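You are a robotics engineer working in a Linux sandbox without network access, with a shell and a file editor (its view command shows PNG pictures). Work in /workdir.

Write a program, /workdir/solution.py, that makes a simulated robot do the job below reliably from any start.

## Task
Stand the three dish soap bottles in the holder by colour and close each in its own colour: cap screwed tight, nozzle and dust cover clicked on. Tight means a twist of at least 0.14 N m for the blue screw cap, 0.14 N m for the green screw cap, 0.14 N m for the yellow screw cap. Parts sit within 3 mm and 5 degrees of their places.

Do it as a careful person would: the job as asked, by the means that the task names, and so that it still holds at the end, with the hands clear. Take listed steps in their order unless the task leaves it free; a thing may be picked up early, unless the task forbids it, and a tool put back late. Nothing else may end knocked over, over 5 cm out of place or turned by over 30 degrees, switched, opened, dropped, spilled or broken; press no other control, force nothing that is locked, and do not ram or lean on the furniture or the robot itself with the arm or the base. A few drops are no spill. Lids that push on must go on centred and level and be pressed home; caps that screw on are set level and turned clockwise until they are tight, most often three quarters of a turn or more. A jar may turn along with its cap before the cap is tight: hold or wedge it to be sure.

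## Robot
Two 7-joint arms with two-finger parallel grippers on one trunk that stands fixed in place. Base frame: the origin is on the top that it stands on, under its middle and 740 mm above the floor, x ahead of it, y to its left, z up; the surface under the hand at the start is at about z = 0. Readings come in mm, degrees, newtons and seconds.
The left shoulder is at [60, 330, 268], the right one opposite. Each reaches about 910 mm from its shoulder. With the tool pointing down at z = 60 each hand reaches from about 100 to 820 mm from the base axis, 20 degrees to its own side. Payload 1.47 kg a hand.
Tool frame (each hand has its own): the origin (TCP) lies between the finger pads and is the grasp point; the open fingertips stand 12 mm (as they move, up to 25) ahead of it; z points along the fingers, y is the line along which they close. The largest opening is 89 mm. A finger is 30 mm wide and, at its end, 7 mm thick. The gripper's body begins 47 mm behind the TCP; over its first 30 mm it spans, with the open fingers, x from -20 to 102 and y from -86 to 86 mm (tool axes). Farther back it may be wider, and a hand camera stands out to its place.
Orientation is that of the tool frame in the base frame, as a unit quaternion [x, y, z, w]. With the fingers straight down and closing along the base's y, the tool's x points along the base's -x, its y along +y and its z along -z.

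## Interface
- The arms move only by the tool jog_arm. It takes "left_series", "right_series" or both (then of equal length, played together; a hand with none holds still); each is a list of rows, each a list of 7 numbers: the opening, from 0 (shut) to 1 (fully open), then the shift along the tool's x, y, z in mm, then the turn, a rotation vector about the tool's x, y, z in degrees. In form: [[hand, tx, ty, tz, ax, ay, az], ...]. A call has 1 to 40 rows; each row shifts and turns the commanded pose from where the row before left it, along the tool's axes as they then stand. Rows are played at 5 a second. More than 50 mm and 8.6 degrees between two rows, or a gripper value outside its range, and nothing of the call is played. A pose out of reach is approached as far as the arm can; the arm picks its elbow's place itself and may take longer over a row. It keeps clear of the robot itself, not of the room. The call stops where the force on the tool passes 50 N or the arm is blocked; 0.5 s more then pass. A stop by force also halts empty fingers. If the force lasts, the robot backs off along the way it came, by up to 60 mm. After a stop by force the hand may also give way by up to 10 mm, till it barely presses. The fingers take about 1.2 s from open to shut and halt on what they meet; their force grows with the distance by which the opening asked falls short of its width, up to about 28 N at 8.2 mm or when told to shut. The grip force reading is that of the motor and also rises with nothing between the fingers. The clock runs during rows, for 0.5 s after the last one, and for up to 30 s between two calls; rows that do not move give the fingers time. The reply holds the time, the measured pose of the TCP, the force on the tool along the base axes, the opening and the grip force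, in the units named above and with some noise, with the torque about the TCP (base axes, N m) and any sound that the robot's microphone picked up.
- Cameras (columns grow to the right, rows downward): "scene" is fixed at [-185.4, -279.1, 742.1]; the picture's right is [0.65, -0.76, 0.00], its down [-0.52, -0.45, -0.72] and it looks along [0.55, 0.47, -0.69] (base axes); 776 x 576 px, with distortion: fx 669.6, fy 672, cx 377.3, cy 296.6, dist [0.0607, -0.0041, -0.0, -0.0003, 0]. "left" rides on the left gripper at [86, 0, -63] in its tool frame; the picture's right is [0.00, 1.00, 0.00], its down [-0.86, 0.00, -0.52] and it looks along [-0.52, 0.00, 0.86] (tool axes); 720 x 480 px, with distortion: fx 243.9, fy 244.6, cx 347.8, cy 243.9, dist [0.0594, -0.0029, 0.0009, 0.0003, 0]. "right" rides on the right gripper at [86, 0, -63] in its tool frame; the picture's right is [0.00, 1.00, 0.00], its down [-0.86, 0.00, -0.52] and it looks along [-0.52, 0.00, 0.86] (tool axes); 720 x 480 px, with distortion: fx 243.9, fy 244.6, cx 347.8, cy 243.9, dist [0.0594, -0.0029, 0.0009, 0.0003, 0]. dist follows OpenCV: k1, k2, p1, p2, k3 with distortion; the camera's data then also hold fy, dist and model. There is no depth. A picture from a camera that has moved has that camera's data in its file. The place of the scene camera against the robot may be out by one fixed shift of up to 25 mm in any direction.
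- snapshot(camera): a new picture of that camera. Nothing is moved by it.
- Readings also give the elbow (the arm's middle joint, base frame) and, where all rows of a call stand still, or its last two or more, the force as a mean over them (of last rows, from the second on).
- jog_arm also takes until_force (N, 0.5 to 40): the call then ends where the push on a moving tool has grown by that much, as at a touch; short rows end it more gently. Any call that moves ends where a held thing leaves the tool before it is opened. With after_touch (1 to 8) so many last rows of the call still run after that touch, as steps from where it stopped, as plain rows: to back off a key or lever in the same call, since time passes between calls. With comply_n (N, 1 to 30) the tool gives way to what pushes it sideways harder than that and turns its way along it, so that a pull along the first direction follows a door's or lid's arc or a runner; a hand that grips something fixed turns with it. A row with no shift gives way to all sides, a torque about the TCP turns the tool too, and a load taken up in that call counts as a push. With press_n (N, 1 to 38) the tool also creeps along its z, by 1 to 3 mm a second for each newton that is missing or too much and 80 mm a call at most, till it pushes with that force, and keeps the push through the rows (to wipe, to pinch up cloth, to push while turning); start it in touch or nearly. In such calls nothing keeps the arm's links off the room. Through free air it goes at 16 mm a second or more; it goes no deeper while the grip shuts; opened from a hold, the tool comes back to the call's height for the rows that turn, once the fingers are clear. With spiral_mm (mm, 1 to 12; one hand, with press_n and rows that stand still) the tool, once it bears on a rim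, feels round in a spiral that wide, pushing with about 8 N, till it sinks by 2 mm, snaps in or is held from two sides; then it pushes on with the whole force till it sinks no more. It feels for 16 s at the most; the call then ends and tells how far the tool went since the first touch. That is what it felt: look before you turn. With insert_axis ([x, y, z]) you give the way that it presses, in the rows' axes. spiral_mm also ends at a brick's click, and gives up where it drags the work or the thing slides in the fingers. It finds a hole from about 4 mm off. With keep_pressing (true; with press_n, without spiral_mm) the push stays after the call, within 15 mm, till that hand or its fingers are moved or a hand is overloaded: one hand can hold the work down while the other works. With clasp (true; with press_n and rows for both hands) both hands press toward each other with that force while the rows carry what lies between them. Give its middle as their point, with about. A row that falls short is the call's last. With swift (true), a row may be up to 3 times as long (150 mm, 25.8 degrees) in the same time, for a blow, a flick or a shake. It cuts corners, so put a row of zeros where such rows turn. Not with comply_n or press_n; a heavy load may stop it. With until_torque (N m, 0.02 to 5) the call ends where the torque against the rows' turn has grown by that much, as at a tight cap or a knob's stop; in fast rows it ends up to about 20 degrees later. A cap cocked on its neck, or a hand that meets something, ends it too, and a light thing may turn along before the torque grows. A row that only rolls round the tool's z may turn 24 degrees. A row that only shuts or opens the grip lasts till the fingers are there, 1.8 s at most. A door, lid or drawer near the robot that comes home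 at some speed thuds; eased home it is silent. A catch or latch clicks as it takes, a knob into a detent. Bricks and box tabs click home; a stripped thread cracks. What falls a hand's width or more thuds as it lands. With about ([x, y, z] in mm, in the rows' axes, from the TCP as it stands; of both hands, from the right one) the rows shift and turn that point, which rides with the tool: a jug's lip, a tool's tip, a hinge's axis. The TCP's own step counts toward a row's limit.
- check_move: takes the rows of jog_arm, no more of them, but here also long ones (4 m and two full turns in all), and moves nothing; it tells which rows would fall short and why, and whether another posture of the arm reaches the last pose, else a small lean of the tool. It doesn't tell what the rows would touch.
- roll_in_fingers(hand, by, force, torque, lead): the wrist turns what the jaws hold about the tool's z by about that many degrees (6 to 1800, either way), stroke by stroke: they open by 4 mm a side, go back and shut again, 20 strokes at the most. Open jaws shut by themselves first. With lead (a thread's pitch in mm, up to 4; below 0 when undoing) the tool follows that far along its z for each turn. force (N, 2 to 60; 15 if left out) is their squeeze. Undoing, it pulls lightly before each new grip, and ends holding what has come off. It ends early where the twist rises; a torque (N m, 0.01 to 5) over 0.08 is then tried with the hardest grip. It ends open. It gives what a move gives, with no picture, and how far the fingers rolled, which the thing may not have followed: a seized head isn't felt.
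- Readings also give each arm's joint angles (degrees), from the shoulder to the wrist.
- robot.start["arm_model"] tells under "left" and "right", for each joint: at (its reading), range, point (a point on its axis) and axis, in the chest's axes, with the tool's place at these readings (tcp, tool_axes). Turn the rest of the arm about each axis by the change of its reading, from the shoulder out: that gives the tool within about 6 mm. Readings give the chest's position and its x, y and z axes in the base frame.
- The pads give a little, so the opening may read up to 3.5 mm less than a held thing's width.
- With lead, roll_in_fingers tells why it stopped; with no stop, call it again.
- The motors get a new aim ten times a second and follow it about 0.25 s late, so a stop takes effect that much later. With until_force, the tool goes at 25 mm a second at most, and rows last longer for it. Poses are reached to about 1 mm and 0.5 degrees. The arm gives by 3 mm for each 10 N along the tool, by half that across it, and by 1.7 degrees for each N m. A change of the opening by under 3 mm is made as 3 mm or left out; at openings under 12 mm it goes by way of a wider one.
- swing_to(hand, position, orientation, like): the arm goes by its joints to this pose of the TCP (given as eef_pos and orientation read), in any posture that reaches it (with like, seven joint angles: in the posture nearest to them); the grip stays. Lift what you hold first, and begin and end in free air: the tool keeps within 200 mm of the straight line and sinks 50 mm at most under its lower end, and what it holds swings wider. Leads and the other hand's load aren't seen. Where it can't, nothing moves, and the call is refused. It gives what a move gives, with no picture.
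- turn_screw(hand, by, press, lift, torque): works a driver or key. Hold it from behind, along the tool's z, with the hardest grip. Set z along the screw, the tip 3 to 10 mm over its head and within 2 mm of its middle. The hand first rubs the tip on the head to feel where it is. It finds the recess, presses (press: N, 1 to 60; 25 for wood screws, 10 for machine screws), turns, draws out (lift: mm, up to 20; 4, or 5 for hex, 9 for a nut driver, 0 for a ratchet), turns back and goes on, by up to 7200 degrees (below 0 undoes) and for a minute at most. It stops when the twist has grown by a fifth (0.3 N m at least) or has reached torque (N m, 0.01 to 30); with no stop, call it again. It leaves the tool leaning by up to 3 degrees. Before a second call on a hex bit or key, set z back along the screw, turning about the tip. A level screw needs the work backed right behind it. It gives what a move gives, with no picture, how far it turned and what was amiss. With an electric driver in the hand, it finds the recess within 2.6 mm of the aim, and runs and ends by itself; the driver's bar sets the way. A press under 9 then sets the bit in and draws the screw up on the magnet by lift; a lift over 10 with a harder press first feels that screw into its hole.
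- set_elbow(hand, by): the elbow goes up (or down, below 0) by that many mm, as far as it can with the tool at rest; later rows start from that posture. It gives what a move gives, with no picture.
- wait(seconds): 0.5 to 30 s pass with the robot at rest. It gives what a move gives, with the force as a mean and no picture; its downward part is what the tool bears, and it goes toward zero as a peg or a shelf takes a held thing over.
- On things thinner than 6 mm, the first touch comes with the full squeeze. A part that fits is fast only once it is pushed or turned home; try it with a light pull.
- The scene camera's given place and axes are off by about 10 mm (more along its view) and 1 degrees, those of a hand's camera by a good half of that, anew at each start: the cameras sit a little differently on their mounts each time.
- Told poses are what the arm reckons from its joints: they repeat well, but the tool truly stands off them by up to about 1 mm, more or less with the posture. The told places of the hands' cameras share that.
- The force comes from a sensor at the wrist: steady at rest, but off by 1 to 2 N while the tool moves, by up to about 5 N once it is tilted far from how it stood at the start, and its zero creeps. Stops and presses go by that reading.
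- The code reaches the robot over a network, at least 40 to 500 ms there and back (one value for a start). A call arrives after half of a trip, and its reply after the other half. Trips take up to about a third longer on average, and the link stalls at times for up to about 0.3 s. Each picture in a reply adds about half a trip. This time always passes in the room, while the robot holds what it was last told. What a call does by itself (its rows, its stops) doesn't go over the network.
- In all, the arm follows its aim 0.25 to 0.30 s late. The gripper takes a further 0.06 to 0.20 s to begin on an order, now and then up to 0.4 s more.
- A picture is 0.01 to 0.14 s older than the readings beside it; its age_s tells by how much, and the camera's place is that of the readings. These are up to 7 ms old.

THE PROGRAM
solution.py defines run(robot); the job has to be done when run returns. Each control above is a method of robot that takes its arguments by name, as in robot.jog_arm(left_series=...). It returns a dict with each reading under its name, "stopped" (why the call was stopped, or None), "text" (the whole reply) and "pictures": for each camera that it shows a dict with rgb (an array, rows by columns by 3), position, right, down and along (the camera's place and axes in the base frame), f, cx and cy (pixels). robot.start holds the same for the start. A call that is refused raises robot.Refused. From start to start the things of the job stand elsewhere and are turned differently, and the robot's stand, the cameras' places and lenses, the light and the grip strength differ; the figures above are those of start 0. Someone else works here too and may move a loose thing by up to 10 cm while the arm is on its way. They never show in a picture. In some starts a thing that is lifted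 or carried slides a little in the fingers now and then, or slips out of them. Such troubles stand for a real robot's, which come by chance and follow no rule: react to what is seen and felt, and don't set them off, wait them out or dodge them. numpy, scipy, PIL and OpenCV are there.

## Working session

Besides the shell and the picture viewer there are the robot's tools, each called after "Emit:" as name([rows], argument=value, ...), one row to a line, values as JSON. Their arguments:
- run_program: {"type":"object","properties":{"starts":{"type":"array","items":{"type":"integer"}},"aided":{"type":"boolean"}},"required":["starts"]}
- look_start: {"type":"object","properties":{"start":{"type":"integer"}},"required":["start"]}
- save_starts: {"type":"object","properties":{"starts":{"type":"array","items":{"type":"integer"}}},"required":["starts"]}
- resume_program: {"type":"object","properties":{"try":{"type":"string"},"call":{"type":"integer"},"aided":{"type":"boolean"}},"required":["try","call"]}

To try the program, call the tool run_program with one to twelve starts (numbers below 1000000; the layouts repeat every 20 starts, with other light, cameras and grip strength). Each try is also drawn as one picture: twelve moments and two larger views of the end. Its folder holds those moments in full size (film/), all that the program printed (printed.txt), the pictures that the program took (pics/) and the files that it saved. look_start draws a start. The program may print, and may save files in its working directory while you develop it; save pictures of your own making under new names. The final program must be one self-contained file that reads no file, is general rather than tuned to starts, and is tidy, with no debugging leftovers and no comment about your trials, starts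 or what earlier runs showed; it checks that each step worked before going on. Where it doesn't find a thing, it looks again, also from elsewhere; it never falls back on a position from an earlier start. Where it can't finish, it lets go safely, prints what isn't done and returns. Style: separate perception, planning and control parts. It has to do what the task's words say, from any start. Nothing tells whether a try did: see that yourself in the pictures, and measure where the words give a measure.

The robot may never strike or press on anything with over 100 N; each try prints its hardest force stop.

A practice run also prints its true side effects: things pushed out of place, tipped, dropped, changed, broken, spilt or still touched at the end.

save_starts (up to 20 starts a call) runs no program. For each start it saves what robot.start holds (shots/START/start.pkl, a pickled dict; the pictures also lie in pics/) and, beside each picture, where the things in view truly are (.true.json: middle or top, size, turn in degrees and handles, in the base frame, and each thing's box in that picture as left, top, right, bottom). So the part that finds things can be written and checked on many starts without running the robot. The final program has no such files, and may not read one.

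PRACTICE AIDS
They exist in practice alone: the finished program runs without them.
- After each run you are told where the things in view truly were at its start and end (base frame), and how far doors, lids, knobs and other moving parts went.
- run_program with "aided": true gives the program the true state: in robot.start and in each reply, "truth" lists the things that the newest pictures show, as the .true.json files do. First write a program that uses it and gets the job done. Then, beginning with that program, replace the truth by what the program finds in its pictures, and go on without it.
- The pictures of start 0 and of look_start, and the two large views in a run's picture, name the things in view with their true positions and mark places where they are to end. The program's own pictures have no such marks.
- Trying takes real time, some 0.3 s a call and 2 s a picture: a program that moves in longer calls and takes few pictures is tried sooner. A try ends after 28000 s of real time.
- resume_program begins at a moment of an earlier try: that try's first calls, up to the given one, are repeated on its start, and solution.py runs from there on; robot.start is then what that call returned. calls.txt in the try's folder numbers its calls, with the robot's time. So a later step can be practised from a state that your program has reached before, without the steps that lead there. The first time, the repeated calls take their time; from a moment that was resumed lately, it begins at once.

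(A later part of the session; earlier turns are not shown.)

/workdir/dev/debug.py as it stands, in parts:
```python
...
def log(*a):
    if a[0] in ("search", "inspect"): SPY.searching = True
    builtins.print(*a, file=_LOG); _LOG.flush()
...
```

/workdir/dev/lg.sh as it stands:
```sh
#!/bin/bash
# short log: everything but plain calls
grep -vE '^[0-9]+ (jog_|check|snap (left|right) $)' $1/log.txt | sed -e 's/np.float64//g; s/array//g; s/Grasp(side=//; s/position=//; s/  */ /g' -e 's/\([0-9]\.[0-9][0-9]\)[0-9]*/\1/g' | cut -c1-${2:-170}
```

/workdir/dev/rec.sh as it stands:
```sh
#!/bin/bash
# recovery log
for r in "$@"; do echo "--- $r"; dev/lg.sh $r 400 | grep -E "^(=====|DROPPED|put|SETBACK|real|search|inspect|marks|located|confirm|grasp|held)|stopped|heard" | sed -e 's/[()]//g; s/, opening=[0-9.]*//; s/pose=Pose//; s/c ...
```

Emit:
run_program(starts=[9,18,10,5], aided=true)

```text
start 9: the program ran to its end; ended at 1070 s after 481 calls; force stops 0; side effects: none; picture: runs/032_start9/film.png
truly, at the start (base frame, mm): blue dish soap bottle middle [395.0, -202.0, 69.0], turned -133.0 degrees; green dish soap bottle middle [440.0, 266.0, 69.0], turned 178.0 degrees; yellow dish soap bottle middle [367.0, 336.0, 69.0], turned 100.0 degrees; blue screw cap middle [170.0, 293.0, 18.0], turned 40.0 degrees; blue nozzle middle [262.0, -139.0, 9.0], turned 13.0 degrees; blue dust cover middle [222.0, 51.0, 13.0], turned 5.0 degrees; green screw cap middle [347.0, -126.0, 18.0], turned -128.0 degrees; green nozzle middle [294.0, 134.0, 9.0], turned 105.0 degrees; green dust cover middle [288.0, 91.0, 13.0], turned -145.0 degrees; yellow screw cap middle [286.0, 274.0, 18.0], turned -70.0 degrees; yellow nozzle middle [275.0, -4.0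, 9.0], turned 144.0 degrees; yellow dust cover middle [216.0, 125.0, 13.0], turned 25.0 degrees; pump barrel middle [410.0, -285.0, 42.0], turned -90.0 degrees; leaflet middle [590.0, 55.0, 133.0], turned -93.0 degrees; ball cage middle [320.0, -285.0, 9.0], turned -90.0 degrees; gasket middle [387.0, -375.0, 19.0], turned -90.0 degrees
truly, at the end (base frame, mm): blue dish soap bottle middle [390.0, 135.0, 77.0], turned -91.0 degrees; green dish soap bottle middle [390.0, 49.0, 77.0], turned 90.0 degrees; yellow dish soap bottle middle [389.0, -36.0, 77.0], turned 90.0 degrees; blue screw cap middle [390.0, 135.0, 148.0], turned -90.0 degrees; blue nozzle middle [390.0, 135.0, 161.0], turned -28.0 degrees; blue dust cover middle [390.0, 135.0, 161.0], turned 165.0 degrees; green screw cap middle [390.0, 49.0, 148.0], turned 40.0 degrees; green dust cover middle [390.0, 49.0, 161.0], turned -165.0 degrees; yellow screw cap middle [389.0, -36.0, 148.0], turned 64.0 degrees; yellow nozzle middle [389.0, -36.0, 161.0], turned 114.0 degrees; yellow dust cover middle [389.0, -36.0, 161.0], turned 65.0 degrees; piston middle [410.0, -610.0, 38.0], turned -90.0 degrees; leaflet middle [619.0, -540.0, 133.0], turned -90.0 degrees; gasket middle [387.0, -375.0, 19.0], turned -90.0 degrees; valve ball middle [325.0, -375.0, 19.0], turned -90.0 degrees
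green screw cap: it isn't where it was
blue dust cover: it slipped out of the fingers
blue dust cover: it slipped out of the fingers
All three bottles are closed.

start 18: the program ran to its end; ended at 1070 s after 480 calls; force stops 0; side effects: none; picture: runs/032_start18/film.png
truly, at the start (base frame, mm): blue dish soap bottle middle [403.0, -222.0, 69.0], turned 128.0 degrees; green dish soap bottle middle [378.0, 221.0, 69.0], turned -98.0 degrees; yellow dish soap bottle middle [315.0, 290.0, 69.0], turned -88.0 degrees; blue screw cap middle [62.0, 211.0, 18.0], turned -164.0 degrees; blue nozzle middle [241.0, -147.0, 9.0], turned 179.0 degrees; blue dust cover middle [153.0, -1.0, 13.0], turned -149.0 degrees; green screw cap middle [271.0, -243.0, 18.0], turned 94.0 degrees; green nozzle middle [214.0, 160.0, 9.0], turned -160.0 degrees; green dust cover middle [254.0, 24.0, 13.0], turned -67.0 degrees; yellow screw cap middle [255.0, 95.0, 18.0], turned -54.0 degrees; yellow nozzle middle [206.0, 26.0, 9.0], turned 109.0 degrees; yellow dust cover middle [250.0, 271.0, 13.0], turned 38.0 degrees; leaflet middle [576.0, 7.0, 133.0], turned -91.0 degrees; pump barrel middle [360.0, -335.0, 42.0], turned -90.0 degrees; ball cage middle [270.0, -335.0, 9.0], turned -90.0 degrees; gasket middle [337.0, -425.0, 19.0], turned -90.0 degrees
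truly, at the end (base frame, mm): blue dish soap bottle middle [340.0, 86.0, 77.0], turned -90.0 degrees; green dish soap bottle middle [340.0, 1.0, 77.0], turned -90.0 degrees; yellow dish soap bottle middle [340.0, -85.0, 77.0], turned -89.0 degrees; blue screw cap middle [340.0, 86.0, 148.0], turned -69.0 degrees; blue dust cover middle [340.0, 86.0, 161.0], turned -47.0 degrees; green screw cap middle [340.0, 1.0, 148.0], turned -97.0 degrees; green nozzle middle [340.0, 1.0, 161.0], turned -129.0 degrees; green dust cover middle [340.0, 1.0, 161.0], turned -158.0 degrees; yellow screw cap middle [340.0, -85.0, 148.0], turned 37.0 degrees; yellow nozzle middle [340.0, -85.0, 161.0], turned 179.0 degrees; yellow dust cover middle [340.0, -85.0, 161.0], turned -1.0 degrees; leaflet middle [569.0, -590.0, 133.0], turned -90.0 degrees; piston middle [360.0, -660.0, 38.0], turned -90.0 degrees; gasket middle [337.0, -425.0, 19.0], turned -90.0 degrees; valve ball middle [275.0, -425.0, 19.0], turned -90.0 degrees; pump barrel middle [360.0, -335.0, 42.0], turned -90.0 degrees
blue screw cap: it slipped out of the fingers
blue screw cap: it isn't where it was
All three bottles are closed.

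start 10: the program ran to its end; ended at 964 s after 358 calls; force stops 0; side effects: none; picture: runs/032_start10/film.png
truly, at the start (base frame, mm): blue dish soap bottle middle [374.0, -205.0, 69.0], turned -21.0 degrees; green dish soap bottle middle [396.0, 251.0, 69.0], turned 71.0 degrees; yellow dish soap bottle middle [376.0, 372.0, 69.0], turned -17.0 degrees; blue screw cap middle [268.0, 346.0, 18.0], turned -20.0 degrees; blue nozzle middle [268.0, 58.0, 9.0], turned 71.0 degrees; blue dust cover middle [218.0, 101.0, 13.0], turned -7.0 degrees; green screw cap middle [270.0, -126.0, 18.0], turned 98.0 degrees; green nozzle middle [175.0, 169.0, 9.0], turned -105.0 degrees; green dust cover middle [182.0, -20.0, 13.0], turned 167.0 degrees; yellow screw cap middle [301.0, 269.0, 18.0], turned 166.0 degrees; yellow nozzle middle [271.0, 2.0, 9.0], turned -140.0 degrees; yellow dust cover middle [48.0, 150.0, 13.0], turned 8.0 degrees; leaflet middle [566.0, 92.0, 133.0], turned -91.0 degrees; pump barrel middle [360.0, -285.0, 42.0], turned -90.0 degrees; ball cage middle [270.0, -285.0, 9.0], turned -90.0 degrees; gasket middle [337.0, -375.0, 19.0], turned -90.0 degrees
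truly, at the end (base frame, mm): blue dish soap bottle middle [340.0, 135.0, 77.0], turned 90.0 degrees; green dish soap bottle middle [340.0, 50.0, 77.0], turned -90.0 degrees; yellow dish soap bottle middle [340.0, -34.0, 77.0], turned -90.0 degrees; blue screw cap middle [340.0, 135.0, 148.0], turned 153.0 degrees; blue dust cover middle [340.0, 135.0, 161.0], turned 33.0 degrees; green screw cap middle [340.0, 50.0, 148.0], turned -131.0 degrees; green nozzle middle [340.0, 50.0, 161.0], turned -76.0 degrees; green dust cover middle [340.0, 50.0, 161.0], turned -148.0 degrees; yellow screw cap middle [340.0, -34.0, 148.0], turned -68.0 degrees; yellow dust cover middle [340.0, -34.0, 161.0], turned 102.0 degrees; piston middle [360.0, -610.0, 38.0], turned -90.0 degrees; leaflet middle [569.0, -540.0, 133.0], turned -90.0 degrees; gasket middle [337.0, -375.0, 19.0], turned -90.0 degrees; valve ball middle [275.0, -375.0, 19.0], turned -90.0 degrees
making room: it isn't where it was
All three bottles are closed.

start 5: the program ran to its end; ended at 1034 s after 427 calls; force stops 0; side effects: none; picture: runs/032_start5/film.png
truly, at the start (base frame, mm): blue dish soap bottle middle [467.0, -231.0, 69.0], turned -8.0 degrees; green dish soap bottle middle [368.0, 208.0, 69.0], turned -82.0 degrees; yellow dish soap bottle middle [300.0, 255.0, 69.0], turned -169.0 degrees; blue screw cap middle [188.0, 242.0, 18.0], turned -153.0 degrees; blue nozzle middle [243.0, -205.0, 9.0], turned -125.0 degrees; blue dust cover middle [209.0, 52.0, 13.0], turned 94.0 degrees; green screw cap middle [279.0, -268.0, 18.0], turned 163.0 degrees; green nozzle middle [233.0, 150.0, 9.0], turned 119.0 degrees; green dust cover middle [197.0, -65.0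, 13.0], turned 42.0 degrees; yellow screw cap middle [302.0, 161.0, 18.0], turned -158.0 degrees; yellow nozzle middle [263.0, -72.0, 9.0], turned -127.0 degrees; yellow dust cover middle [72.0, 203.0, 13.0], turned 14.0 degrees; leaflet middle [556.0, 46.0, 133.0], turned -83.0 degrees; pump barrel middle [360.0, -335.0, 42.0], turned -90.0 degrees; ball cage middle [270.0, -335.0, 9.0], turned -90.0 degrees; gasket middle [337.0, -425.0, 19.0], turned -90.0 degrees
truly, at the end (base frame, mm): blue dish soap bottle middle [340.0, 85.0, 77.0], turned 91.0 degrees; green dish soap bottle middle [340.0, 0.0, 77.0], turned -90.0 degrees; yellow dish soap bottle middle [340.0, -86.0, 77.0], turned 90.0 degrees; blue screw cap middle [340.0, 85.0, 148.0], turned 82.0 degrees; blue dust cover middle [340.0, 85.0, 161.0], turned 54.0 degrees; green screw cap middle [340.0, 0.0, 148.0], turned -22.0 degrees; green dust cover middle [340.0, 0.0, 161.0], turned 3.0 degrees; yellow screw cap middle [340.0, -85.0, 148.0], turned -3.0 degrees; yellow nozzle middle [340.0, -86.0, 161.0], turned -36.0 degrees; yellow dust cover middle [340.0, -85.0, 161.0], turned 15.0 degrees; leaflet middle [569.0, -590.0, 133.0], turned -90.0 degrees; piston middle [360.0, -660.0, 38.0], turned -90.0 degrees; gasket middle [337.0, -425.0, 19.0], turned -90.0 degrees; valve ball middle [275.0, -425.0, 19.0], turned -90.0 degrees; pump barrel middle [360.0, -335.0, 42.0], turned -90.0 degrees
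blue screw cap: it isn't where it was
blue screw cap: it slipped out of the fingers
All three bottles are closed.
```

```bash
cd /workdir; tail -qn1 runs/032_*/log.txt; W=150 dev/rec.sh runs/032_start9 runs/032_start18 runs/032_start5 | grep -v "^grasp"; grep -h -B2 "slipped" runs/032_*/log.txt | sed -e 's/ q \[[^]]*\]//; s/Tz [-0-9.]*//' | cut -c1-200
```

```text
real time 904 cpu 186
real time 972 cpu 187
real time 959 cpu 191
real time 973 cpu 179
--- runs/032_start9
===== green screw cap
confirm cap green sight 1.00 share 0.00 [ 346.8 -126.4 18. ] [0. 0. 0.] turned 0.0
SETBACK green screw cap it isn't where it was
===== green screw cap
search 2.86 [ 286.6, -172.5, 18. ], [0., 0., 1.]
inspect 2.0 [ 284.8, -171.5, 18. ], [0., 0., 1.]
located 'cap', 'green' [ 284.8 -171.5 18. ] tilt 0 dir 0 true [286.0, -171.0, 18.0], 0, -128.0
confirm cap green sight 1.00 share 1.00 [ 284.8 -171.5 18. ] [0.3 0. 0. ] turned 0.0
confirm cap green sight 1.00 share 0.88 [ 285.1 -171.4 18. ] [-0.1 0.4 0. ] turned 0.0
held [ 0.2 0. 29. ] 31.00 31.2
152 roll r 348.8 {'by': 720, 'force': 25, 'lead': 3, 'torque': 0.2} [389.9, 50.2, 157.8] yaw139.9  ['fingers rolled: 516.0', 'strokes: 5', 'stopped: t
===== blue dust cover
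confirm cover blue sight 1.00 share 0.97 [221.4 51.3 12.5] [ 1.7 -1. 0. ] turned 0.0
confirm cover blue sight 1.00 share 0.97 [223.1 50.3 12.5] [-0.4 0.2 0. ] turned 0.0
held [-0.5 0. 31.9] 25.92 25.6
SETBACK blue dust cover it slipped out of the fingers
===== blue dust cover
search 2.49 [248.3, 67. , 13. ], [0.6, 0.8, 0. ]
inspect 1.84 [248.1, 66.8, 13. ], [0.7, 0.7, 0. ]
marks [10. 19.]
marks [7.]
located 'cover', 'blue' [248. 66.7 13. ] tilt 90 dir 49 true [248.0, 68.0, 13.0], 90, -41.0
confirm cover blue sight 1.00 share 1.00 [248. 66.7 13. ] [-0.2 -0. 0. ] turned 0.4
held [-14.6 0. 22.3] 26.03 24.8
putting 0 cost 14
put Pose[266.3, 2.1, 25.9], y210, l63.0 strain 1
SETBACK blue dust cover it slipped out of the fingers
===== blue dust cover
search 4.95 [250.9, -80.7, 13. ], [-0.9, 0.4, 0. ]
inspect 2.0 [249.6, -79.9, 13. ], [-0.9, 0.4, 0. ]
marks [18. 18.]
marks [4.]
located 'cover', 'blue' [249.7 -79.8 13. ] tilt 90 dir 158 true [251.0, -80.0, 13.0], 90, 68.0
confirm cover blue sight 1.00 share 1.00 [249.7 -79.8 13. ] [0.8 0.2 0. ] turned 0.2
held [-14.5 0. 22. ] 26.02 25.2
putting 0 cost 76
put Pose[ 282.2, -116.5, 25.6], y120, l63.0 strain 35
inspect 2.0 [ 286.3, -128.3, 12.5], [0., 0., 1.]
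marks []
marks [-0. -0.]
located 'cover', 'blue' [ 286.3 -128.3 12.5] tilt 0 dir 0 true [287.0, -129.0, 13.0], 0, 158.0
confirm cover blue sight 1.00 share 0.99 [ 286.3 -128.3 12.5] [0.3 0.1 0. ] turned 0.0
confirm cover blue sight 1.00 share 0.99 [ 286.6 -128.2 12.5] [-0.2 0.3 0. ] turned 0.0
held [ 0.2 0. 32.1] 25.99 25.6
--- runs/032_start18
===== blue screw cap
confirm cap blue sight 1.00 share 1.00 [ 59.7 212.7 18. ] [ 1.8 -1.5 0. ] turned 0.0
held [ 6.7 0. 30.7] 31.07 30.4
putting 0 cost 4
put Pose[161. , 105.9, 31.2], y105, l-20.0 strain 2
confirm cap blue sight 1.00 share 0.99 [159.7 109.6 18.1] [-0.1 -0.2 0. ] turned 0.0
confirm cap blue sight 1.00 share 0.97 [159.5 109.3 18.1] [ 0. -0.1 0. ] turned 0.0
held [-0. 0. 29.4] 30.96 30.7
SETBACK blue screw cap it slipped out of the fingers
===== blue screw cap
search 2.68 [143.2, 144.8, 15.5], [-0.4, 0.9, 0. ]
inspect 0.97 [143.7, 144.7, 15.5], [-0.4, 0.9, 0. ]
located 'cap', 'blue' [142.3 143.9 15.5] tilt 90 dir 115 true [144.0, 145.0, 16.0], 90, -156.0
confirm cap blue sight 1.00 share 0.99 [142.3 143.9 15.5] [ 0.2 -0.7 0. ] turned 1.2
held [-15. 0. 12.2] 31.02 30.4
putting 0 cost 54
put Pose[168.1, 83.1, 25.7], y165, l64.0 strain 17
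inspect 2.0 [166.8, 83.1, 18. ], [0., 0., 1.]
located 'cap', 'blue' [166.8 83.1 18. ] tilt 0 dir 0 true [169.0, 84.0, 18.0], 0, 87.0
confirm cap blue sight 1.00 share 0.00 [166.8 83.1 18. ] [0. 0. 0.] turned 0.0
SETBACK blue screw cap it isn't where it was
===== blue screw cap
search 4.0 [ 91.8, 102.2, 18. ], [0., 0., 1.]
inspect 2.0 [ 94.3, 102.6, 18. ], [0., 0., 1.]
located 'cap', 'blue' [ 94.3 102.6 18. ] tilt 0 dir 0 true [95.0, 103.0, 18.0], 0, 81.0
confirm cap blue sight 1.00 share 1.00 [ 94.3 102.6 18. ] [-2.2 -1. 0. ] turned 0.0
confirm cap blue sight 1.00 share 0.91 [ 92.1 101.6 18. ] [ 0.4 -0.1 0. ] turned 0.0
held [ 0. 0. 29.8] 30.97 30.7
270 roll r 621.9 {'by': 720, 'force': 25, 'lead': 3, 'torque': 0.2} [339.3, 84.8, 159.9] yaw141.4  ['fingers rolled: 505.0', 'strokes: 5', 'stopped: t
--- runs/032_start5
===== blue screw cap
confirm cap blue sight 1.00 share 0.00 [186.8 243. 18. ] [0. 0. 0.] turned 0.0
SETBACK blue screw cap it isn't where it was
===== blue screw cap
search 2.0 [122.8, 240.1, 18. ], [0., 0., 1.]
inspect 2.0 [123.2, 239.9, 18. ], [0., 0., 1.]
located 'cap', 'blue' [123.1 239.9 18. ] tilt 0 dir 0 true [124.0, 240.0, 18.0], 0, -149.0
confirm cap blue sight 1.00 share 1.00 [123.1 239.9 18. ] [ 0.3 -0.2 0. ] turned 0.0
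held [ 6.8 0. 30.4] 30.96 31.3
putting 0 cost 2
put Pose[182. , 116.5, 31. ], y120, l-20.0 strain 1
SETBACK blue screw cap it slipped out of the fingers
===== blue screw cap
search 4.04 [236.7, 232. , 18. ], [0., 0., 1.]
inspect 2.0 [238.4, 231.2, 18. ], [0., 0., 1.]
located 'cap', 'blue' [238.4 231.2 18. ] tilt 0 dir 0 true [238.0, 232.0, 18.0], 0, -138.0
confirm cap blue sight 1.00 share 1.00 [238.4 231.2 18. ] [-1.4 1. 0. ] turned 0.0
confirm cap blue sight 1.00 share 0.91 [237. 232.2 18. ] [-0.1 0.2 0. ] turned 0.0
held [-0.5 0. 29.5] 30.96 30.9
235 roll r 589.3 {'by': 720, 'force': 25, 'lead': 3, 'torque': 0.2} [339.1, 84.9, 159.5] yaw143.4  ['fingers rolled: 506.0', 'strokes: 5', 'stopped: t
158 check l ['every row is in reach']
159 jog_ l 376.4  [159.2, 109.3, 121.7] yaw110.0 F [0.4, 0.4, -0.6]  w 0.0 22.5 ['stopped in row 9 (left hand): the held thing left the tool']
SETBACK blue screw cap it slipped out of the fingers
--
put Pose(position=array([182. , 116.5,  31. ]), yaw=120, lean=np.float64(-20.0)) strain 1
190 jog_ r 457.4  [273.0, 236.3, 147.9] yaw120.0 F [0.2, -0.5, -0.3]  w 0.0 13.7 ['heard: thud', 'stopped in row 19 (right hand): the held thing left the tool']
SETBACK blue screw cap it slipped out of the fingers
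--
319 check l ['every row is in reach']
320 jog_ l 791.6  [293.1, 121.1, 223.0] yaw95.7 F [-0.3, 0.0, 0.2]  w 0.0 12.3 ['heard: thud', 'stopped in row 26 (left hand): the held thing left the tool']
SETBACK blue dust cover it slipped out of the fingers
--
put Pose(position=array([266.3,   2.1,  25.9]), yaw=210, lean=np.float64(63.0)) strain 1
362 jog_ l 855.0  [257.5, 45.3, 90.2] yaw-138.2 F [-0.7, -0.6, 0.1]  w 0.0 17.9 ['stopped in row 9 (left hand): the held thing left the tool']
SETBACK blue dust cover it slipped out of the fingers
```

Emit:
run_program(starts=[20,21,22,23], aided=true)

```text
start 20: the program ran to its end; ended at 1013 s after 431 calls; force stops 0; side effects: none; picture: runs/033_start20/film.png
truly, at the start (base frame, mm): blue dish soap bottle middle [261.0, -121.0, 69.0], turned -115.0 degrees; green dish soap bottle middle [413.0, 267.0, 69.0], turned 55.0 degrees; yellow dish soap bottle middle [382.0, 373.0, 69.0], turned -43.0 degrees; blue screw cap middle [311.0, 326.0, 18.0], turned -68.0 degrees; blue nozzle middle [165.0, -101.0, 9.0], turned 86.0 degrees; blue dust cover middle [155.0, 150.0, 13.0], turned -84.0 degrees; green screw cap middle [431.0, -169.0, 18.0], turned -109.0 degrees; green nozzle middle [90.0, 109.0, 9.0], turned 19.0 degrees; green dust cover middle [226.0, 80.0, 13.0], turned 13.0 degrees; yellow screw cap middle [313.0, 198.0, 18.0], turned -101.0 degrees; yellow nozzle middle [289.0, -46.0, 9.0], turned -115.0 degrees; yellow dust cover middle [253.0, 180.0, 13.0], turned -158.0 degrees; leaflet middle [617.0, 144.0, 133.0], turned -86.0 degrees; pump barrel middle [410.0, -285.0, 42.0], turned -90.0 degrees; ball cage middle [320.0, -285.0, 9.0], turned -90.0 degrees; gasket middle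 [387.0, -375.0, 19.0], turned -90.0 degrees
truly, at the end (base frame, mm): blue dish soap bottle middle [390.0, 135.0, 77.0], turned -90.0 degrees; green dish soap bottle middle [390.0, 50.0, 77.0], turned 89.0 degrees; yellow dish soap bottle middle [390.0, -35.0, 77.0], turned -91.0 degrees; blue screw cap middle [390.0, 135.0, 148.0], turned 35.0 degrees; blue dust cover middle [390.0, 135.0, 161.0], turned -46.0 degrees; green screw cap middle [390.0, 50.0, 148.0], turned 123.0 degrees; green dust cover middle [390.0, 50.0, 161.0], turned 52.0 degrees; yellow screw cap middle [390.0, -35.0, 148.0], turned 95.0 degrees; yellow dust cover middle [390.0, -35.0, 161.0], turned -118.0 degrees; piston middle [410.0, -610.0, 38.0], turned -90.0 degrees; leaflet middle [619.0, -540.0, 133.0], turned -90.0 degrees; gasket middle [387.0, -375.0, 19.0], turned -90.0 degrees; valve ball middle [325.0, -375.0, 19.0], turned -90.0 degrees
blue bottle: it slipped out of the fingers
green bottle: it slipped out of the fingers
yellow screw cap: it slipped out of the fingers
All three bottles are closed.

start 21: the program ran to its end; ended at 926 s after 368 calls; force stops 0; side effects: none; picture: runs/033_start21/film.png
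truly, at the start (base frame, mm): blue dish soap bottle middle [330.0, -245.0, 69.0], turned -89.0 degrees; green dish soap bottle middle [382.0, 242.0, 69.0], turned -156.0 degrees; yellow dish soap bottle middle [417.0, 341.0, 69.0], turned -161.0 degrees; blue screw cap middle [207.0, 314.0, 18.0], turned 151.0 degrees; blue nozzle middle [249.0, -75.0, 9.0], turned -99.0 degrees; blue dust cover middle [241.0, 122.0, 13.0], turned -144.0 degrees; green screw cap middle [400.0, -181.0, 18.0], turned 3.0 degrees; green nozzle middle [126.0, 31.0, 9.0], turned -171.0 degrees; green dust cover middle [264.0, -12.0, 13.0], turned -174.0 degrees; yellow screw cap middle [309.0, 212.0, 18.0], turned -69.0 degrees; yellow nozzle middle [235.0, -133.0, 9.0], turned -176.0 degrees; yellow dust cover middle [234.0, 246.0, 13.0], turned 158.0 degrees; leaflet middle [553.0, -37.0, 133.0], turned -89.0 degrees; pump barrel middle [360.0, -335.0, 42.0], turned -90.0 degrees; ball cage middle [270.0, -335.0, 9.0], turned -90.0 degrees; gasket middle [337.0, -425.0, 19.0], turned -90.0 degrees
truly, at the end (base frame, mm): blue dish soap bottle middle [340.0, 85.0, 77.0], turned -89.0 degrees; green dish soap bottle middle [340.0, -1.0, 77.0], turned 90.0 degrees; yellow dish soap bottle middle [340.0, -86.0, 77.0], turned -90.0 degrees; blue screw cap middle [340.0, 85.0, 148.0], turned -77.0 degrees; blue dust cover middle [340.0, 85.0, 161.0], turned -152.0 degrees; green screw cap middle [340.0, -1.0, 148.0], turned 93.0 degrees; green dust cover middle [340.0, -1.0, 161.0], turned -82.0 degrees; yellow screw cap middle [340.0, -86.0, 148.0], turned 64.0 degrees; yellow nozzle middle [340.0, -86.0, 161.0], turned 144.0 degrees; yellow dust cover middle [340.0, -86.0, 161.0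], turned 149.0 degrees; leaflet middle [569.0, -590.0, 133.0], turned -90.0 degrees; piston middle [360.0, -660.0, 38.0], turned -90.0 degrees; gasket middle [337.0, -425.0, 19.0], turned -90.0 degrees; valve ball middle [275.0, -425.0, 19.0], turned -90.0 degrees; pump barrel middle [360.0, -335.0, 42.0], turned -90.0 degrees
All three bottles are closed.

start 22: the program ran to its end; ended at 1009 s after 364 calls; force stops 0; side effects: none; picture: runs/033_start22/film.png
truly, at the start (base frame, mm): blue dish soap bottle middle [349.0, -120.0, 69.0], turned 119.0 degrees; green dish soap bottle middle [344.0, 210.0, 69.0], turned -45.0 degrees; yellow dish soap bottle middle [292.0, 295.0, 69.0], turned -130.0 degrees; blue nozzle middle [72.0, -123.0, 9.0], turned -18.0 degrees; blue dust cover middle [181.0, 141.0, 13.0], turned -128.0 degrees; green screw cap middle [173.0, -46.0, 18.0], turned -105.0 degrees; green nozzle middle [100.0, 123.0, 9.0], turned -1.0 degrees; green dust cover middle [121.0, 49.0, 13.0], turned -8.0 degrees; yellow screw cap middle [184.0, 201.0, 18.0], turned -33.0 degrees; yellow nozzle middle [163.0, 30.0, 9.0], turned 3.0 degrees; yellow dust cover middle [34.0, 180.0, 13.0], turned -173.0 degrees; leaflet middle [506.0, 67.0, 133.0], turned -87.0 degrees; pump barrel middle [310.0, -285.0, 42.0], turned -90.0 degrees
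truly, at the end (base frame, mm): blue dish soap bottle middle [290.0, 135.0, 77.0], turned 91.0 degrees; green dish soap bottle middle [290.0, 50.0, 77.0], turned 91.0 degrees; yellow dish soap bottle middle [290.0, -36.0, 77.0], turned 90.0 degrees; blue screw cap middle [290.0, 135.0, 148.0], turned -3.0 degrees; blue dust cover middle [290.0, 135.0, 161.0], turned -93.0 degrees; green screw cap middle [290.0, 50.0, 148.0], turned 36.0 degrees; green dust cover middle [290.0, 50.0, 161.0], turned -117.0 degrees; yellow screw cap middle [290.0, -36.0, 148.0], turned -53.0 degrees; yellow nozzle middle [290.0, -36.0, 161.0], turned 133.0 degrees; yellow dust cover middle [290.0, -36.0, 161.0], turned 147.0 degrees; leaflet middle [519.0, -540.0, 133.0], turned -90.0 degrees; piston middle [310.0, -610.0, 38.0], turned -90.0 degrees; gasket middle [287.0, -375.0, 19.0], turned -90.0 degrees
All three bottles are closed.

start 23: the program ran to its end; ended at 866 s after 341 calls; force stops 0; side effects: none; picture: runs/033_start23/film.png
truly, at the start (base frame, mm): blue dish soap bottle middle [391.0, -188.0, 69.0], turned 40.0 degrees; green dish soap bottle middle [429.0, 157.0, 69.0], turned 101.0 degrees; yellow dish soap bottle middle [389.0, 251.0, 69.0], turned 170.0 degrees; blue screw cap middle [364.0, 326.0, 18.0], turned -153.0 degrees; blue nozzle middle [235.0, -265.0, 9.0], turned -166.0 degrees; blue dust cover middle [156.0, -17.0, 13.0], turned -150.0 degrees; green screw cap middle [263.0, -133.0, 18.0], turned -92.0 degrees; green nozzle middle [262.0, 230.0, 9.0], turned -56.0 degrees; green dust cover middle [257.0, 78.0, 13.0], turned -49.0 degrees; yellow screw cap middle [283.0, 168.0, 18.0], turned -113.0 degrees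; yellow nozzle middle [265.0, -10.0, 9.0], turned -90.0 degrees; yellow dust cover middle [328.0, 227.0, 13.0], turned -170.0 degrees; leaflet middle [573.0, 40.0, 133.0], turned -91.0 degrees; pump barrel middle [360.0, -335.0, 42.0], turned -90.0 degrees; ball cage middle [270.0, -335.0, 9.0], turned -90.0 degrees; gasket middle [337.0, -425.0, 19.0], turned -90.0 degrees
truly, at the end (base frame, mm): blue dish soap bottle middle [340.0, 85.0, 77.0], turned 89.0 degrees; green dish soap bottle middle [340.0, 1.0, 77.0], turned -90.0 degrees; yellow dish soap bottle middle [340.0, -85.0, 77.0], turned -90.0 degrees; blue screw cap middle [340.0, 85.0, 148.0], turned -14.0 degrees; blue dust cover middle [340.0, 85.0, 161.0], turned -60.0 degrees; green screw cap middle [340.0, 1.0, 148.0], turned 150.0 degrees; green dust cover middle [340.0, 1.0, 161.0], turned -141.0 degrees; yellow screw cap middle [340.0, -85.0, 148.0], turned -133.0 degrees; yellow nozzle middle [340.0, -85.0, 161.0], turned 180.0 degrees; yellow dust cover middle [340.0, -85.0, 161.0], turned 139.0 degrees; leaflet middle [569.0, -590.0, 133.0], turned -90.0 degrees; piston middle [360.0, -660.0, 38.0], turned -90.0 degrees; gasket middle [337.0, -425.0, 19.0], turned -90.0 degrees; valve ball middle [275.0, -425.0, 19.0], turned -90.0 degrees; pump barrel middle [360.0, -335.0, 42.0], turned -90.0 degrees
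All three bottles are closed.
```

Emit:
run_program(starts=[24,26,27,28], aided=true)

```text
start 24: the program ran to its end; ended at 1221 s after 426 calls; force stops 0; side effects: none; picture: runs/034_start24/film.png
truly, at the start (base frame, mm): blue dish soap bottle middle [429.0, -148.0, 69.0], turned -94.0 degrees; green dish soap bottle middle [312.0, 287.0, 69.0], turned -88.0 degrees; yellow dish soap bottle middle [419.0, 355.0, 69.0], turned 16.0 degrees; blue screw cap middle [186.0, 284.0, 18.0], turned 6.0 degrees; blue nozzle middle [287.0, -67.0, 9.0], turned 145.0 degrees; blue dust cover middle [322.0, 67.0, 13.0], turned -161.0 degrees; green screw cap middle [330.0, -167.0, 18.0], turned 24.0 degrees; green nozzle middle [201.0, 44.0, 9.0], turned -110.0 degrees; green dust cover middle [254.0, 3.0, 13.0], turned 31.0 degrees; yellow screw cap middle [333.0, 215.0, 18.0], turned 174.0 degrees; yellow nozzle middle [325.0, 13.0, 9.0], turned 15.0 degrees; yellow dust cover middle [208.0, 170.0, 13.0], turned 160.0 degrees; leaflet middle [595.0, 54.0, 133.0], turned -80.0 degrees; pump barrel middle [410.0, -285.0, 42.0], turned -90.0 degrees; ball cage middle [320.0, -285.0, 9.0], turned -90.0 degrees; gasket middle [387.0, -375.0, 19.0], turned -90.0 degrees
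truly, at the end (base frame, mm): blue dish soap bottle middle [390.0, 134.0, 77.0], turned -90.0 degrees; green dish soap bottle middle [390.0, 50.0, 77.0], turned -89.0 degrees; yellow dish soap bottle middle [390.0, -35.0, 77.0], turned -90.0 degrees; blue screw cap middle [390.0, 134.0, 148.0], turned 101.0 degrees; blue dust cover middle [390.0, 134.0, 161.0], turned -146.0 degrees; green screw cap middle [390.0, 50.0, 148.0], turned -26.0 degrees; green nozzle middle [390.0, 50.0, 161.0], turned -148.0 degrees; green dust cover middle [390.0, 50.0, 161.0], turned -7.0 degrees; yellow screw cap middle [390.0, -35.0, 148.0], turned 144.0 degrees; yellow nozzle middle [390.0, -35.0, 161.0], turned -15.0 degrees; yellow dust cover middle [390.0, -35.0, 161.0], turned -159.0 degrees; piston middle [410.0, -610.0, 38.0], turned -90.0 degrees; leaflet middle [619.0, -540.0, 133.0], turned -90.0 degrees; gasket middle [387.0, -375.0, 19.0], turned -90.0 degrees; valve ball middle [325.0, -375.0, 19.0], turned -90.0 degrees
making room: it isn't where it was
green screw cap: it isn't where it was
All three bottles are closed.

start 26: the program ran to its end; ended at 994 s after 356 calls; force stops 0; side effects: none; picture: runs/034_start26/film.png
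truly, at the start (base frame, mm): blue dish soap bottle middle [360.0, -172.0, 69.0], turned -100.0 degrees; green dish soap bottle middle [375.0, 293.0, 69.0], turned -79.0 degrees; yellow dish soap bottle middle [452.0, 342.0, 69.0], turned -109.0 degrees; blue screw cap middle [309.0, 273.0, 18.0], turned -113.0 degrees; blue nozzle middle [307.0, -84.0, 9.0], turned 10.0 degrees; blue dust cover middle [262.0, 130.0, 13.0], turned -79.0 degrees; green screw cap middle [237.0, -172.0, 18.0], turned 160.0 degrees; green nozzle middle [145.0, 87.0, 9.0], turned 1.0 degrees; green dust cover middle [318.0, 159.0, 13.0], turned 111.0 degrees; yellow screw cap middle [205.0, 84.0, 18.0], turned 145.0 degrees; yellow nozzle middle [268.0, -85.0, 9.0], turned -19.0 degrees; yellow dust cover middle [245.0, 250.0, 13.0], turned -168.0 degrees; pump barrel middle [410.0, -285.0, 42.0], turned -90.0 degrees; leaflet middle [558.0, 49.0, 133.0], turned -78.0 degrees; ball cage middle [320.0, -285.0, 9.0], turned -90.0 degrees; gasket middle [387.0, -375.0, 19.0], turned -90.0 degrees
truly, at the end (base frame, mm): blue dish soap bottle middle [390.0, 134.0, 77.0], turned -90.0 degrees; green dish soap bottle middle [390.0, 49.0, 77.0], turned 90.0 degrees; yellow dish soap bottle middle [390.0, -35.0, 77.0], turned -90.0 degrees; blue screw cap middle [390.0, 134.0, 148.0], turned -28.0 degrees; blue dust cover middle [390.0, 134.0, 161.0], turned -119.0 degrees; green screw cap middle [390.0, 49.0, 148.0], turned -26.0 degrees; green dust cover middle [390.0, 49.0, 161.0], turned 132.0 degrees; yellow screw cap middle [390.0, -35.0, 148.0], turned -75.0 degrees; yellow nozzle middle [390.0, -35.0, 161.0], turned -58.0 degrees; yellow dust cover middle [390.0, -35.0, 161.0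], turned -168.0 degrees; piston middle [410.0, -610.0, 38.0], turned -90.0 degrees; leaflet middle [619.0, -540.0, 133.0], turned -90.0 degrees; gasket middle [387.0, -375.0, 19.0], turned -90.0 degrees; valve ball middle [325.0, -375.0, 19.0], turned -90.0 degrees
blue bottle: it slipped out of the fingers
All three bottles are closed.

start 27: the program ran to its end; ended at 994 s after 350 calls; force stops 0; side effects: none; picture: runs/034_start27/film.png
truly, at the start (base frame, mm): blue dish soap bottle middle [378.0, -255.0, 69.0], turned -122.0 degrees; green dish soap bottle middle [383.0, 232.0, 69.0], turned -168.0 degrees; yellow dish soap bottle middle [330.0, 318.0, 69.0], turned 61.0 degrees; blue screw cap middle [235.0, 273.0, 18.0], turned -96.0 degrees; blue nozzle middle [149.0, -141.0, 9.0], turned -40.0 degrees; blue dust cover middle [173.0, 3.0, 13.0], turned 84.0 degrees; green screw cap middle [256.0, -247.0, 18.0], turned 11.0 degrees; green nozzle middle [274.0, 163.0, 9.0], turned -91.0 degrees; green dust cover middle [204.0, -49.0, 13.0], turned 171.0 degrees; yellow screw cap middle [300.0, 231.0, 18.0], turned -113.0 degrees; yellow nozzle middle [237.0, 0.0, 9.0], turned 27.0 degrees; yellow dust cover middle [160.0, 79.0, 13.0], turned -10.0 degrees; leaflet middle [567.0, 107.0, 133.0], turned -87.0 degrees; pump barrel middle [360.0, -335.0, 42.0], turned -90.0 degrees; ball cage middle [270.0, -335.0, 9.0], turned -90.0 degrees
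truly, at the end (base frame, mm): blue dish soap bottle middle [340.0, 85.0, 77.0], turned -89.0 degrees; green dish soap bottle middle [340.0, -1.0, 77.0], turned -90.0 degrees; yellow dish soap bottle middle [340.0, -85.0, 77.0], turned 91.0 degrees; blue screw cap middle [340.0, 85.0, 148.0], turned -45.0 degrees; blue dust cover middle [340.0, 85.0, 161.0], turned 65.0 degrees; green screw cap middle [340.0, -1.0, 148.0], turned 156.0 degrees; green dust cover middle [340.0, -1.0, 161.0], turned 133.0 degrees; yellow screw cap middle [340.0, -85.0, 148.0], turned 17.0 degrees; yellow nozzle middle [340.0, -85.0, 161.0], turned 16.0 degrees; yellow dust cover middle [340.0, -85.0, 161.0], turned -49.0 degrees; leaflet middle [569.0, -590.0, 133.0], turned -90.0 degrees; piston middle [360.0, -660.0, 38.0], turned -90.0 degrees; gasket middle [337.0, -425.0, 19.0], turned -90.0 degrees; valve ball middle [275.0, -425.0, 19.0], turned -90.0 degrees; pump barrel middle [360.0, -335.0, 42.0], turned -90.0 degrees
All three bottles are closed.

start 28: the program ran to its end; ended at 931 s after 386 calls; force stops 0; side effects: none; picture: runs/034_start28/film.png
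truly, at the start (base frame, mm): blue dish soap bottle middle [323.0, -189.0, 69.0], turned -141.0 degrees; green dish soap bottle middle [350.0, 245.0, 69.0], turned -109.0 degrees; yellow dish soap bottle middle [379.0, 337.0, 69.0], turned 33.0 degrees; blue screw cap middle [273.0, 336.0, 18.0], turned -169.0 degrees; blue nozzle middle [228.0, -40.0, 9.0], turned 69.0 degrees; blue dust cover middle [117.0, 49.0, 13.0], turned -1.0 degrees; green screw cap middle [247.0, -178.0, 18.0], turned -121.0 degrees; green nozzle middle [175.0, 58.0, 9.0], turned -12.0 degrees; green dust cover middle [226.0, 25.0, 13.0], turned -118.0 degrees; yellow screw cap middle [283.0, 209.0, 18.0], turned -92.0 degrees; yellow nozzle middle [179.0, -4.0, 9.0], turned 57.0 degrees; yellow dust cover middle [237.0, 259.0, 13.0], turned -144.0 degrees; leaflet middle [569.0, 60.0, 133.0], turned -90.0 degrees; pump barrel middle [360.0, -335.0, 42.0], turned -90.0 degrees; ball cage middle [270.0, -335.0, 9.0], turned -90.0 degrees
truly, at the end (base frame, mm): blue dish soap bottle middle [340.0, 84.0, 77.0], turned -90.0 degrees; green dish soap bottle middle [340.0, 0.0, 77.0], turned -90.0 degrees; yellow dish soap bottle middle [340.0, -85.0, 77.0], turned 90.0 degrees; blue screw cap middle [340.0, 84.0, 148.0], turned -24.0 degrees; blue dust cover middle [340.0, 84.0, 161.0], turned -51.0 degrees; green screw cap middle [340.0, 0.0, 148.0], turned 19.0 degrees; green dust cover middle [340.0, 0.0, 161.0], turned -159.0 degrees; yellow screw cap middle [340.0, -85.0, 148.0], turned 33.0 degrees; yellow nozzle middle [340.0, -85.0, 161.0], turned 86.0 degrees; yellow dust cover middle [340.0, -85.0, 161.0], turned 132.0 degrees; leaflet middle [569.0, -590.0, 133.0], turned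 -90.0 degrees; piston middle [360.0, -660.0, 38.0], turned -90.0 degrees; gasket middle [337.0, -425.0, 19.0], turned -90.0 degrees; valve ball middle [275.0, -425.0, 19.0], turned -90.0 degrees; pump barrel middle [360.0, -335.0, 42.0], turned -90.0 degrees
blue screw cap: it isn't where it was
All three bottles are closed.
```

```bash
cd /workdir; cat > dev/stats.sh <<'EOF'
#!/bin/bash
for r in "$@"; do echo "$r: clicks $(grep -c "heard: [a-z, ]*click" $r/log.txt) taps $(grep -c '^tap' $r/log.txt) tops $(grep '^top' $r/log.txt | awk '{printf "%s ",$4}') sag $(grep '^sag' $r/log.txt | awk '{printf "%s ",$2}') calib $(grep '^calib' $r/log.txt | awk '{printf "%.2f ",$3}')"; done
EOF
chmod +x dev/stats.sh; dev/stats.sh runs/03[2-4]_*; grep -h " roll " runs/034_*/log.txt | sed -e 's/.*Tz/Tz/; s/q \[[^]]*\]//' | cut -c1-260; grep -h "heard" runs/033_start21/log.txt | sed -e 's/ q \[[^]]*\]//' | cut -c1-220
```

```text
runs/032_start10: clicks 0 taps 12 tops 0.6 0.6 0.5 0.6 0.9 0.6 0.5 0.6 1.1 0.9 0.3 0.7  sag 0.2 0.5 0.2 -0.2 -0.2 -0.1  calib 0.98 0.98 
runs/032_start18: clicks 0 taps 20 tops 0.3 -0.3 0.4 0.2 -0.3 0.1 -0.2 -0.4 -0.1 -0.6 -0.7 0.0  sag 0.4 -0.4 0.6 -0.0 -0.2 0.5  calib 0.98 0.99 
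runs/032_start5: clicks 0 taps 13 tops 0.5 0.1 0.4 0.6 0.6 0.6 0.1 0.5 0.5 0.1 0.2 0.1  sag 0.1 -0.0 -0.1 -0.2 -0.1 -0.1  calib 0.97 0.97 
runs/032_start9: clicks 0 taps 12 tops 0.7 -0.7 0.4 -0.1 0.8 0.8 0.5 0.3 0.3 0.3 -0.8 -0.4  sag 0.2 0.2 0.2 0.1 -0.7 0.0  calib 0.97 0.97 
runs/033_start20: clicks 0 taps 12 tops 0.5 -0.1 -0.3 0.0 0.8 0.7 0.5 0.3 0.3 0.2 0.4 0.6  sag 0.6 0.1 0.0 -0.2 0.0 -0.1  calib 0.97 0.97 
runs/033_start21: clicks 0 taps 13 tops 0.3 -0.3 0.4 0.0 0.5 0.4 0.3 0.5 0.5 0.5 0.6 -0.2  sag 0.1 0.1 0.2 -0.0 -0.3 -0.5  calib 0.99 0.98 
runs/033_start22: clicks 0 taps 17 tops 0.2 0.3 0.3 0.4 0.5 -0.1 -0.3 0.2 0.3 0.0 -0.7 0.3  sag 0.1 0.2 0.2 -0.2 -0.6 -0.4  calib 0.97 0.97 
runs/033_start23: clicks 0 taps 16 tops 0.7 0.4 0.4 0.6 0.6 0.9 0.2 0.1 0.3 0.2 -0.1 0.3  sag 0.3 -0.2 -0.1 -0.2 0.1 0.1  calib 0.97 0.97 
runs/034_start24: clicks 0 taps 12 tops 0.7 0.4 0.5 0.6 0.9 0.5 0.2 0.5 0.3 0.2 0.2 0.4  sag -0.1 0.2 0.0 -0.2 -0.3 -0.2  calib 0.97 0.97 
runs/034_start26: clicks 0 taps 12 tops 0.3 0.0 0.4 0.2 0.3 0.3 0.1 0.0 0.1 0.1 -0.3 -0.2  sag -0.1 0.3 0.1 -0.2 -0.4 -0.5  calib 0.97 0.97 
runs/034_start27: clicks 0 taps 15 tops 0.9 0.3 1.0 1.1 1.2 1.3 0.8 1.5 0.7 1.3 0.9 1.2  sag 0.4 -0.1 0.5 0.2 -0.0 0.0  calib 0.99 0.99 
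runs/034_start28: clicks 0 taps 12 tops 0.0 0.4 0.5 0.8 0.6 0.6 0.3 0.4 0.2 0.3 0.0 -0.1  sag -0.1 -0.1 0.3 -0.1 -0.4 0.0  calib 0.99 0.98 
Tz -0.01 w 45.6 0.0  ['fingers rolled: 545.0', 'strokes: 6', 'stopped: the twist at the wrist rose to the torque asked for']
Tz 0.02 w 46.5 0.2  ['fingers rolled: 517.0', 'strokes: 5', 'stopped: the twist at the wrist rose to the torque asked for']
Tz 0.01 w 45.9 0.1  ['fingers rolled: 530.0', 'strokes: 6', 'stopped: the twist at the wrist rose to the torque asked for']
Tz -0.02 w 46.4 0.1  ['fingers rolled: 545.0', 'strokes: 6', 'stopped: the twist at the wrist rose to the torque asked for']
Tz -0.02 w 46.4 0.0  ['fingers rolled: 545.0', 'strokes: 6', 'stopped: the twist at the wrist rose to the torque asked for']
Tz 0.0 w 46.0 0.1  ['fingers rolled: 530.0', 'strokes: 6', 'stopped: the twist at the wrist rose to the torque asked for']
Tz -0.01 w 46.4 0.0  ['fingers rolled: 527.0', 'strokes: 6', 'stopped: the twist at the wrist rose to the torque asked for']
Tz -0.02 w 46.0 0.0  ['fingers rolled: 527.0', 'strokes: 6', 'stopped: the twist at the wrist rose to the torque asked for']
Tz -0.01 w 46.0 0.0  ['fingers rolled: 522.0', 'strokes: 6', 'stopped: the twist at the wrist rose to the torque asked for']
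Tz -0.02 w 46.3 0.1  ['fingers rolled: 528.0', 'strokes: 6', 'stopped: the twist at the wrist rose to the torque asked for']
Tz 0.0 w 46.1 0.1  ['fingers rolled: 528.0', 'strokes: 6', 'stopped: the twist at the wrist rose to the torque asked for']
Tz 0.0 w 46.8 0.1  ['fingers rolled: 539.0', 'strokes: 6', 'stopped: the twist at the wrist rose to the torque asked for']
223 jog_ l 630.2 {'until_force': 14} [340.6, -0.5, 183.2] yaw89.8 F [-0.1, -0.2, -2.1] Tz 0.01 w 17.2 27.7 ['heard: snap', 'stopped in row 12 (left hand): the force on the tool changed by as much as was asked']
248 jog_ l 682.4 {'until_force': 14} [340.3, 83.9, 183.5] yaw89.8 F [0.3, -0.1, -2.5] Tz 0.01 w 17.2 28.0 ['heard: snap', 'stopped in row 12 (left hand): the force on the tool changed by as much as was asked']
272 jog_ l 729.5 {'until_force': 14} [339.4, -85.7, 183.3] yaw90.1 F [0.0, -0.4, -2.3] Tz 0.01 w 16.8 27.9 ['heard: snap', 'stopped in row 12 (left hand): the force on the tool changed by as much as was asked']
301 jog_ l 787.9 {'until_force': 24} [342.4, -2.6, 198.5] yaw90.0 F [-0.3, 0.4, 1.9] Tz 0.01 w 0.0 15.2 ['heard: snap', 'stopped in row 17 (left hand): the force on the tool changed by as much as was asked']
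325 jog_ l 833.1 {'until_force': 24} [342.8, 82.9, 198.6] yaw90.0 F [-0.5, 0.9, 1.9] Tz 0.02 w 0.0 22.2 ['heard: snap', 'stopped in row 17 (left hand): the force on the tool changed by as much as was asked']
363 jog_ l 915.9 {'until_force': 24} [343.3, -89.1, 197.8] yaw89.9 F [-1.7, 4.9, 21.7] Tz 0.01 w 0.0 22.0 ['heard: snap']
```

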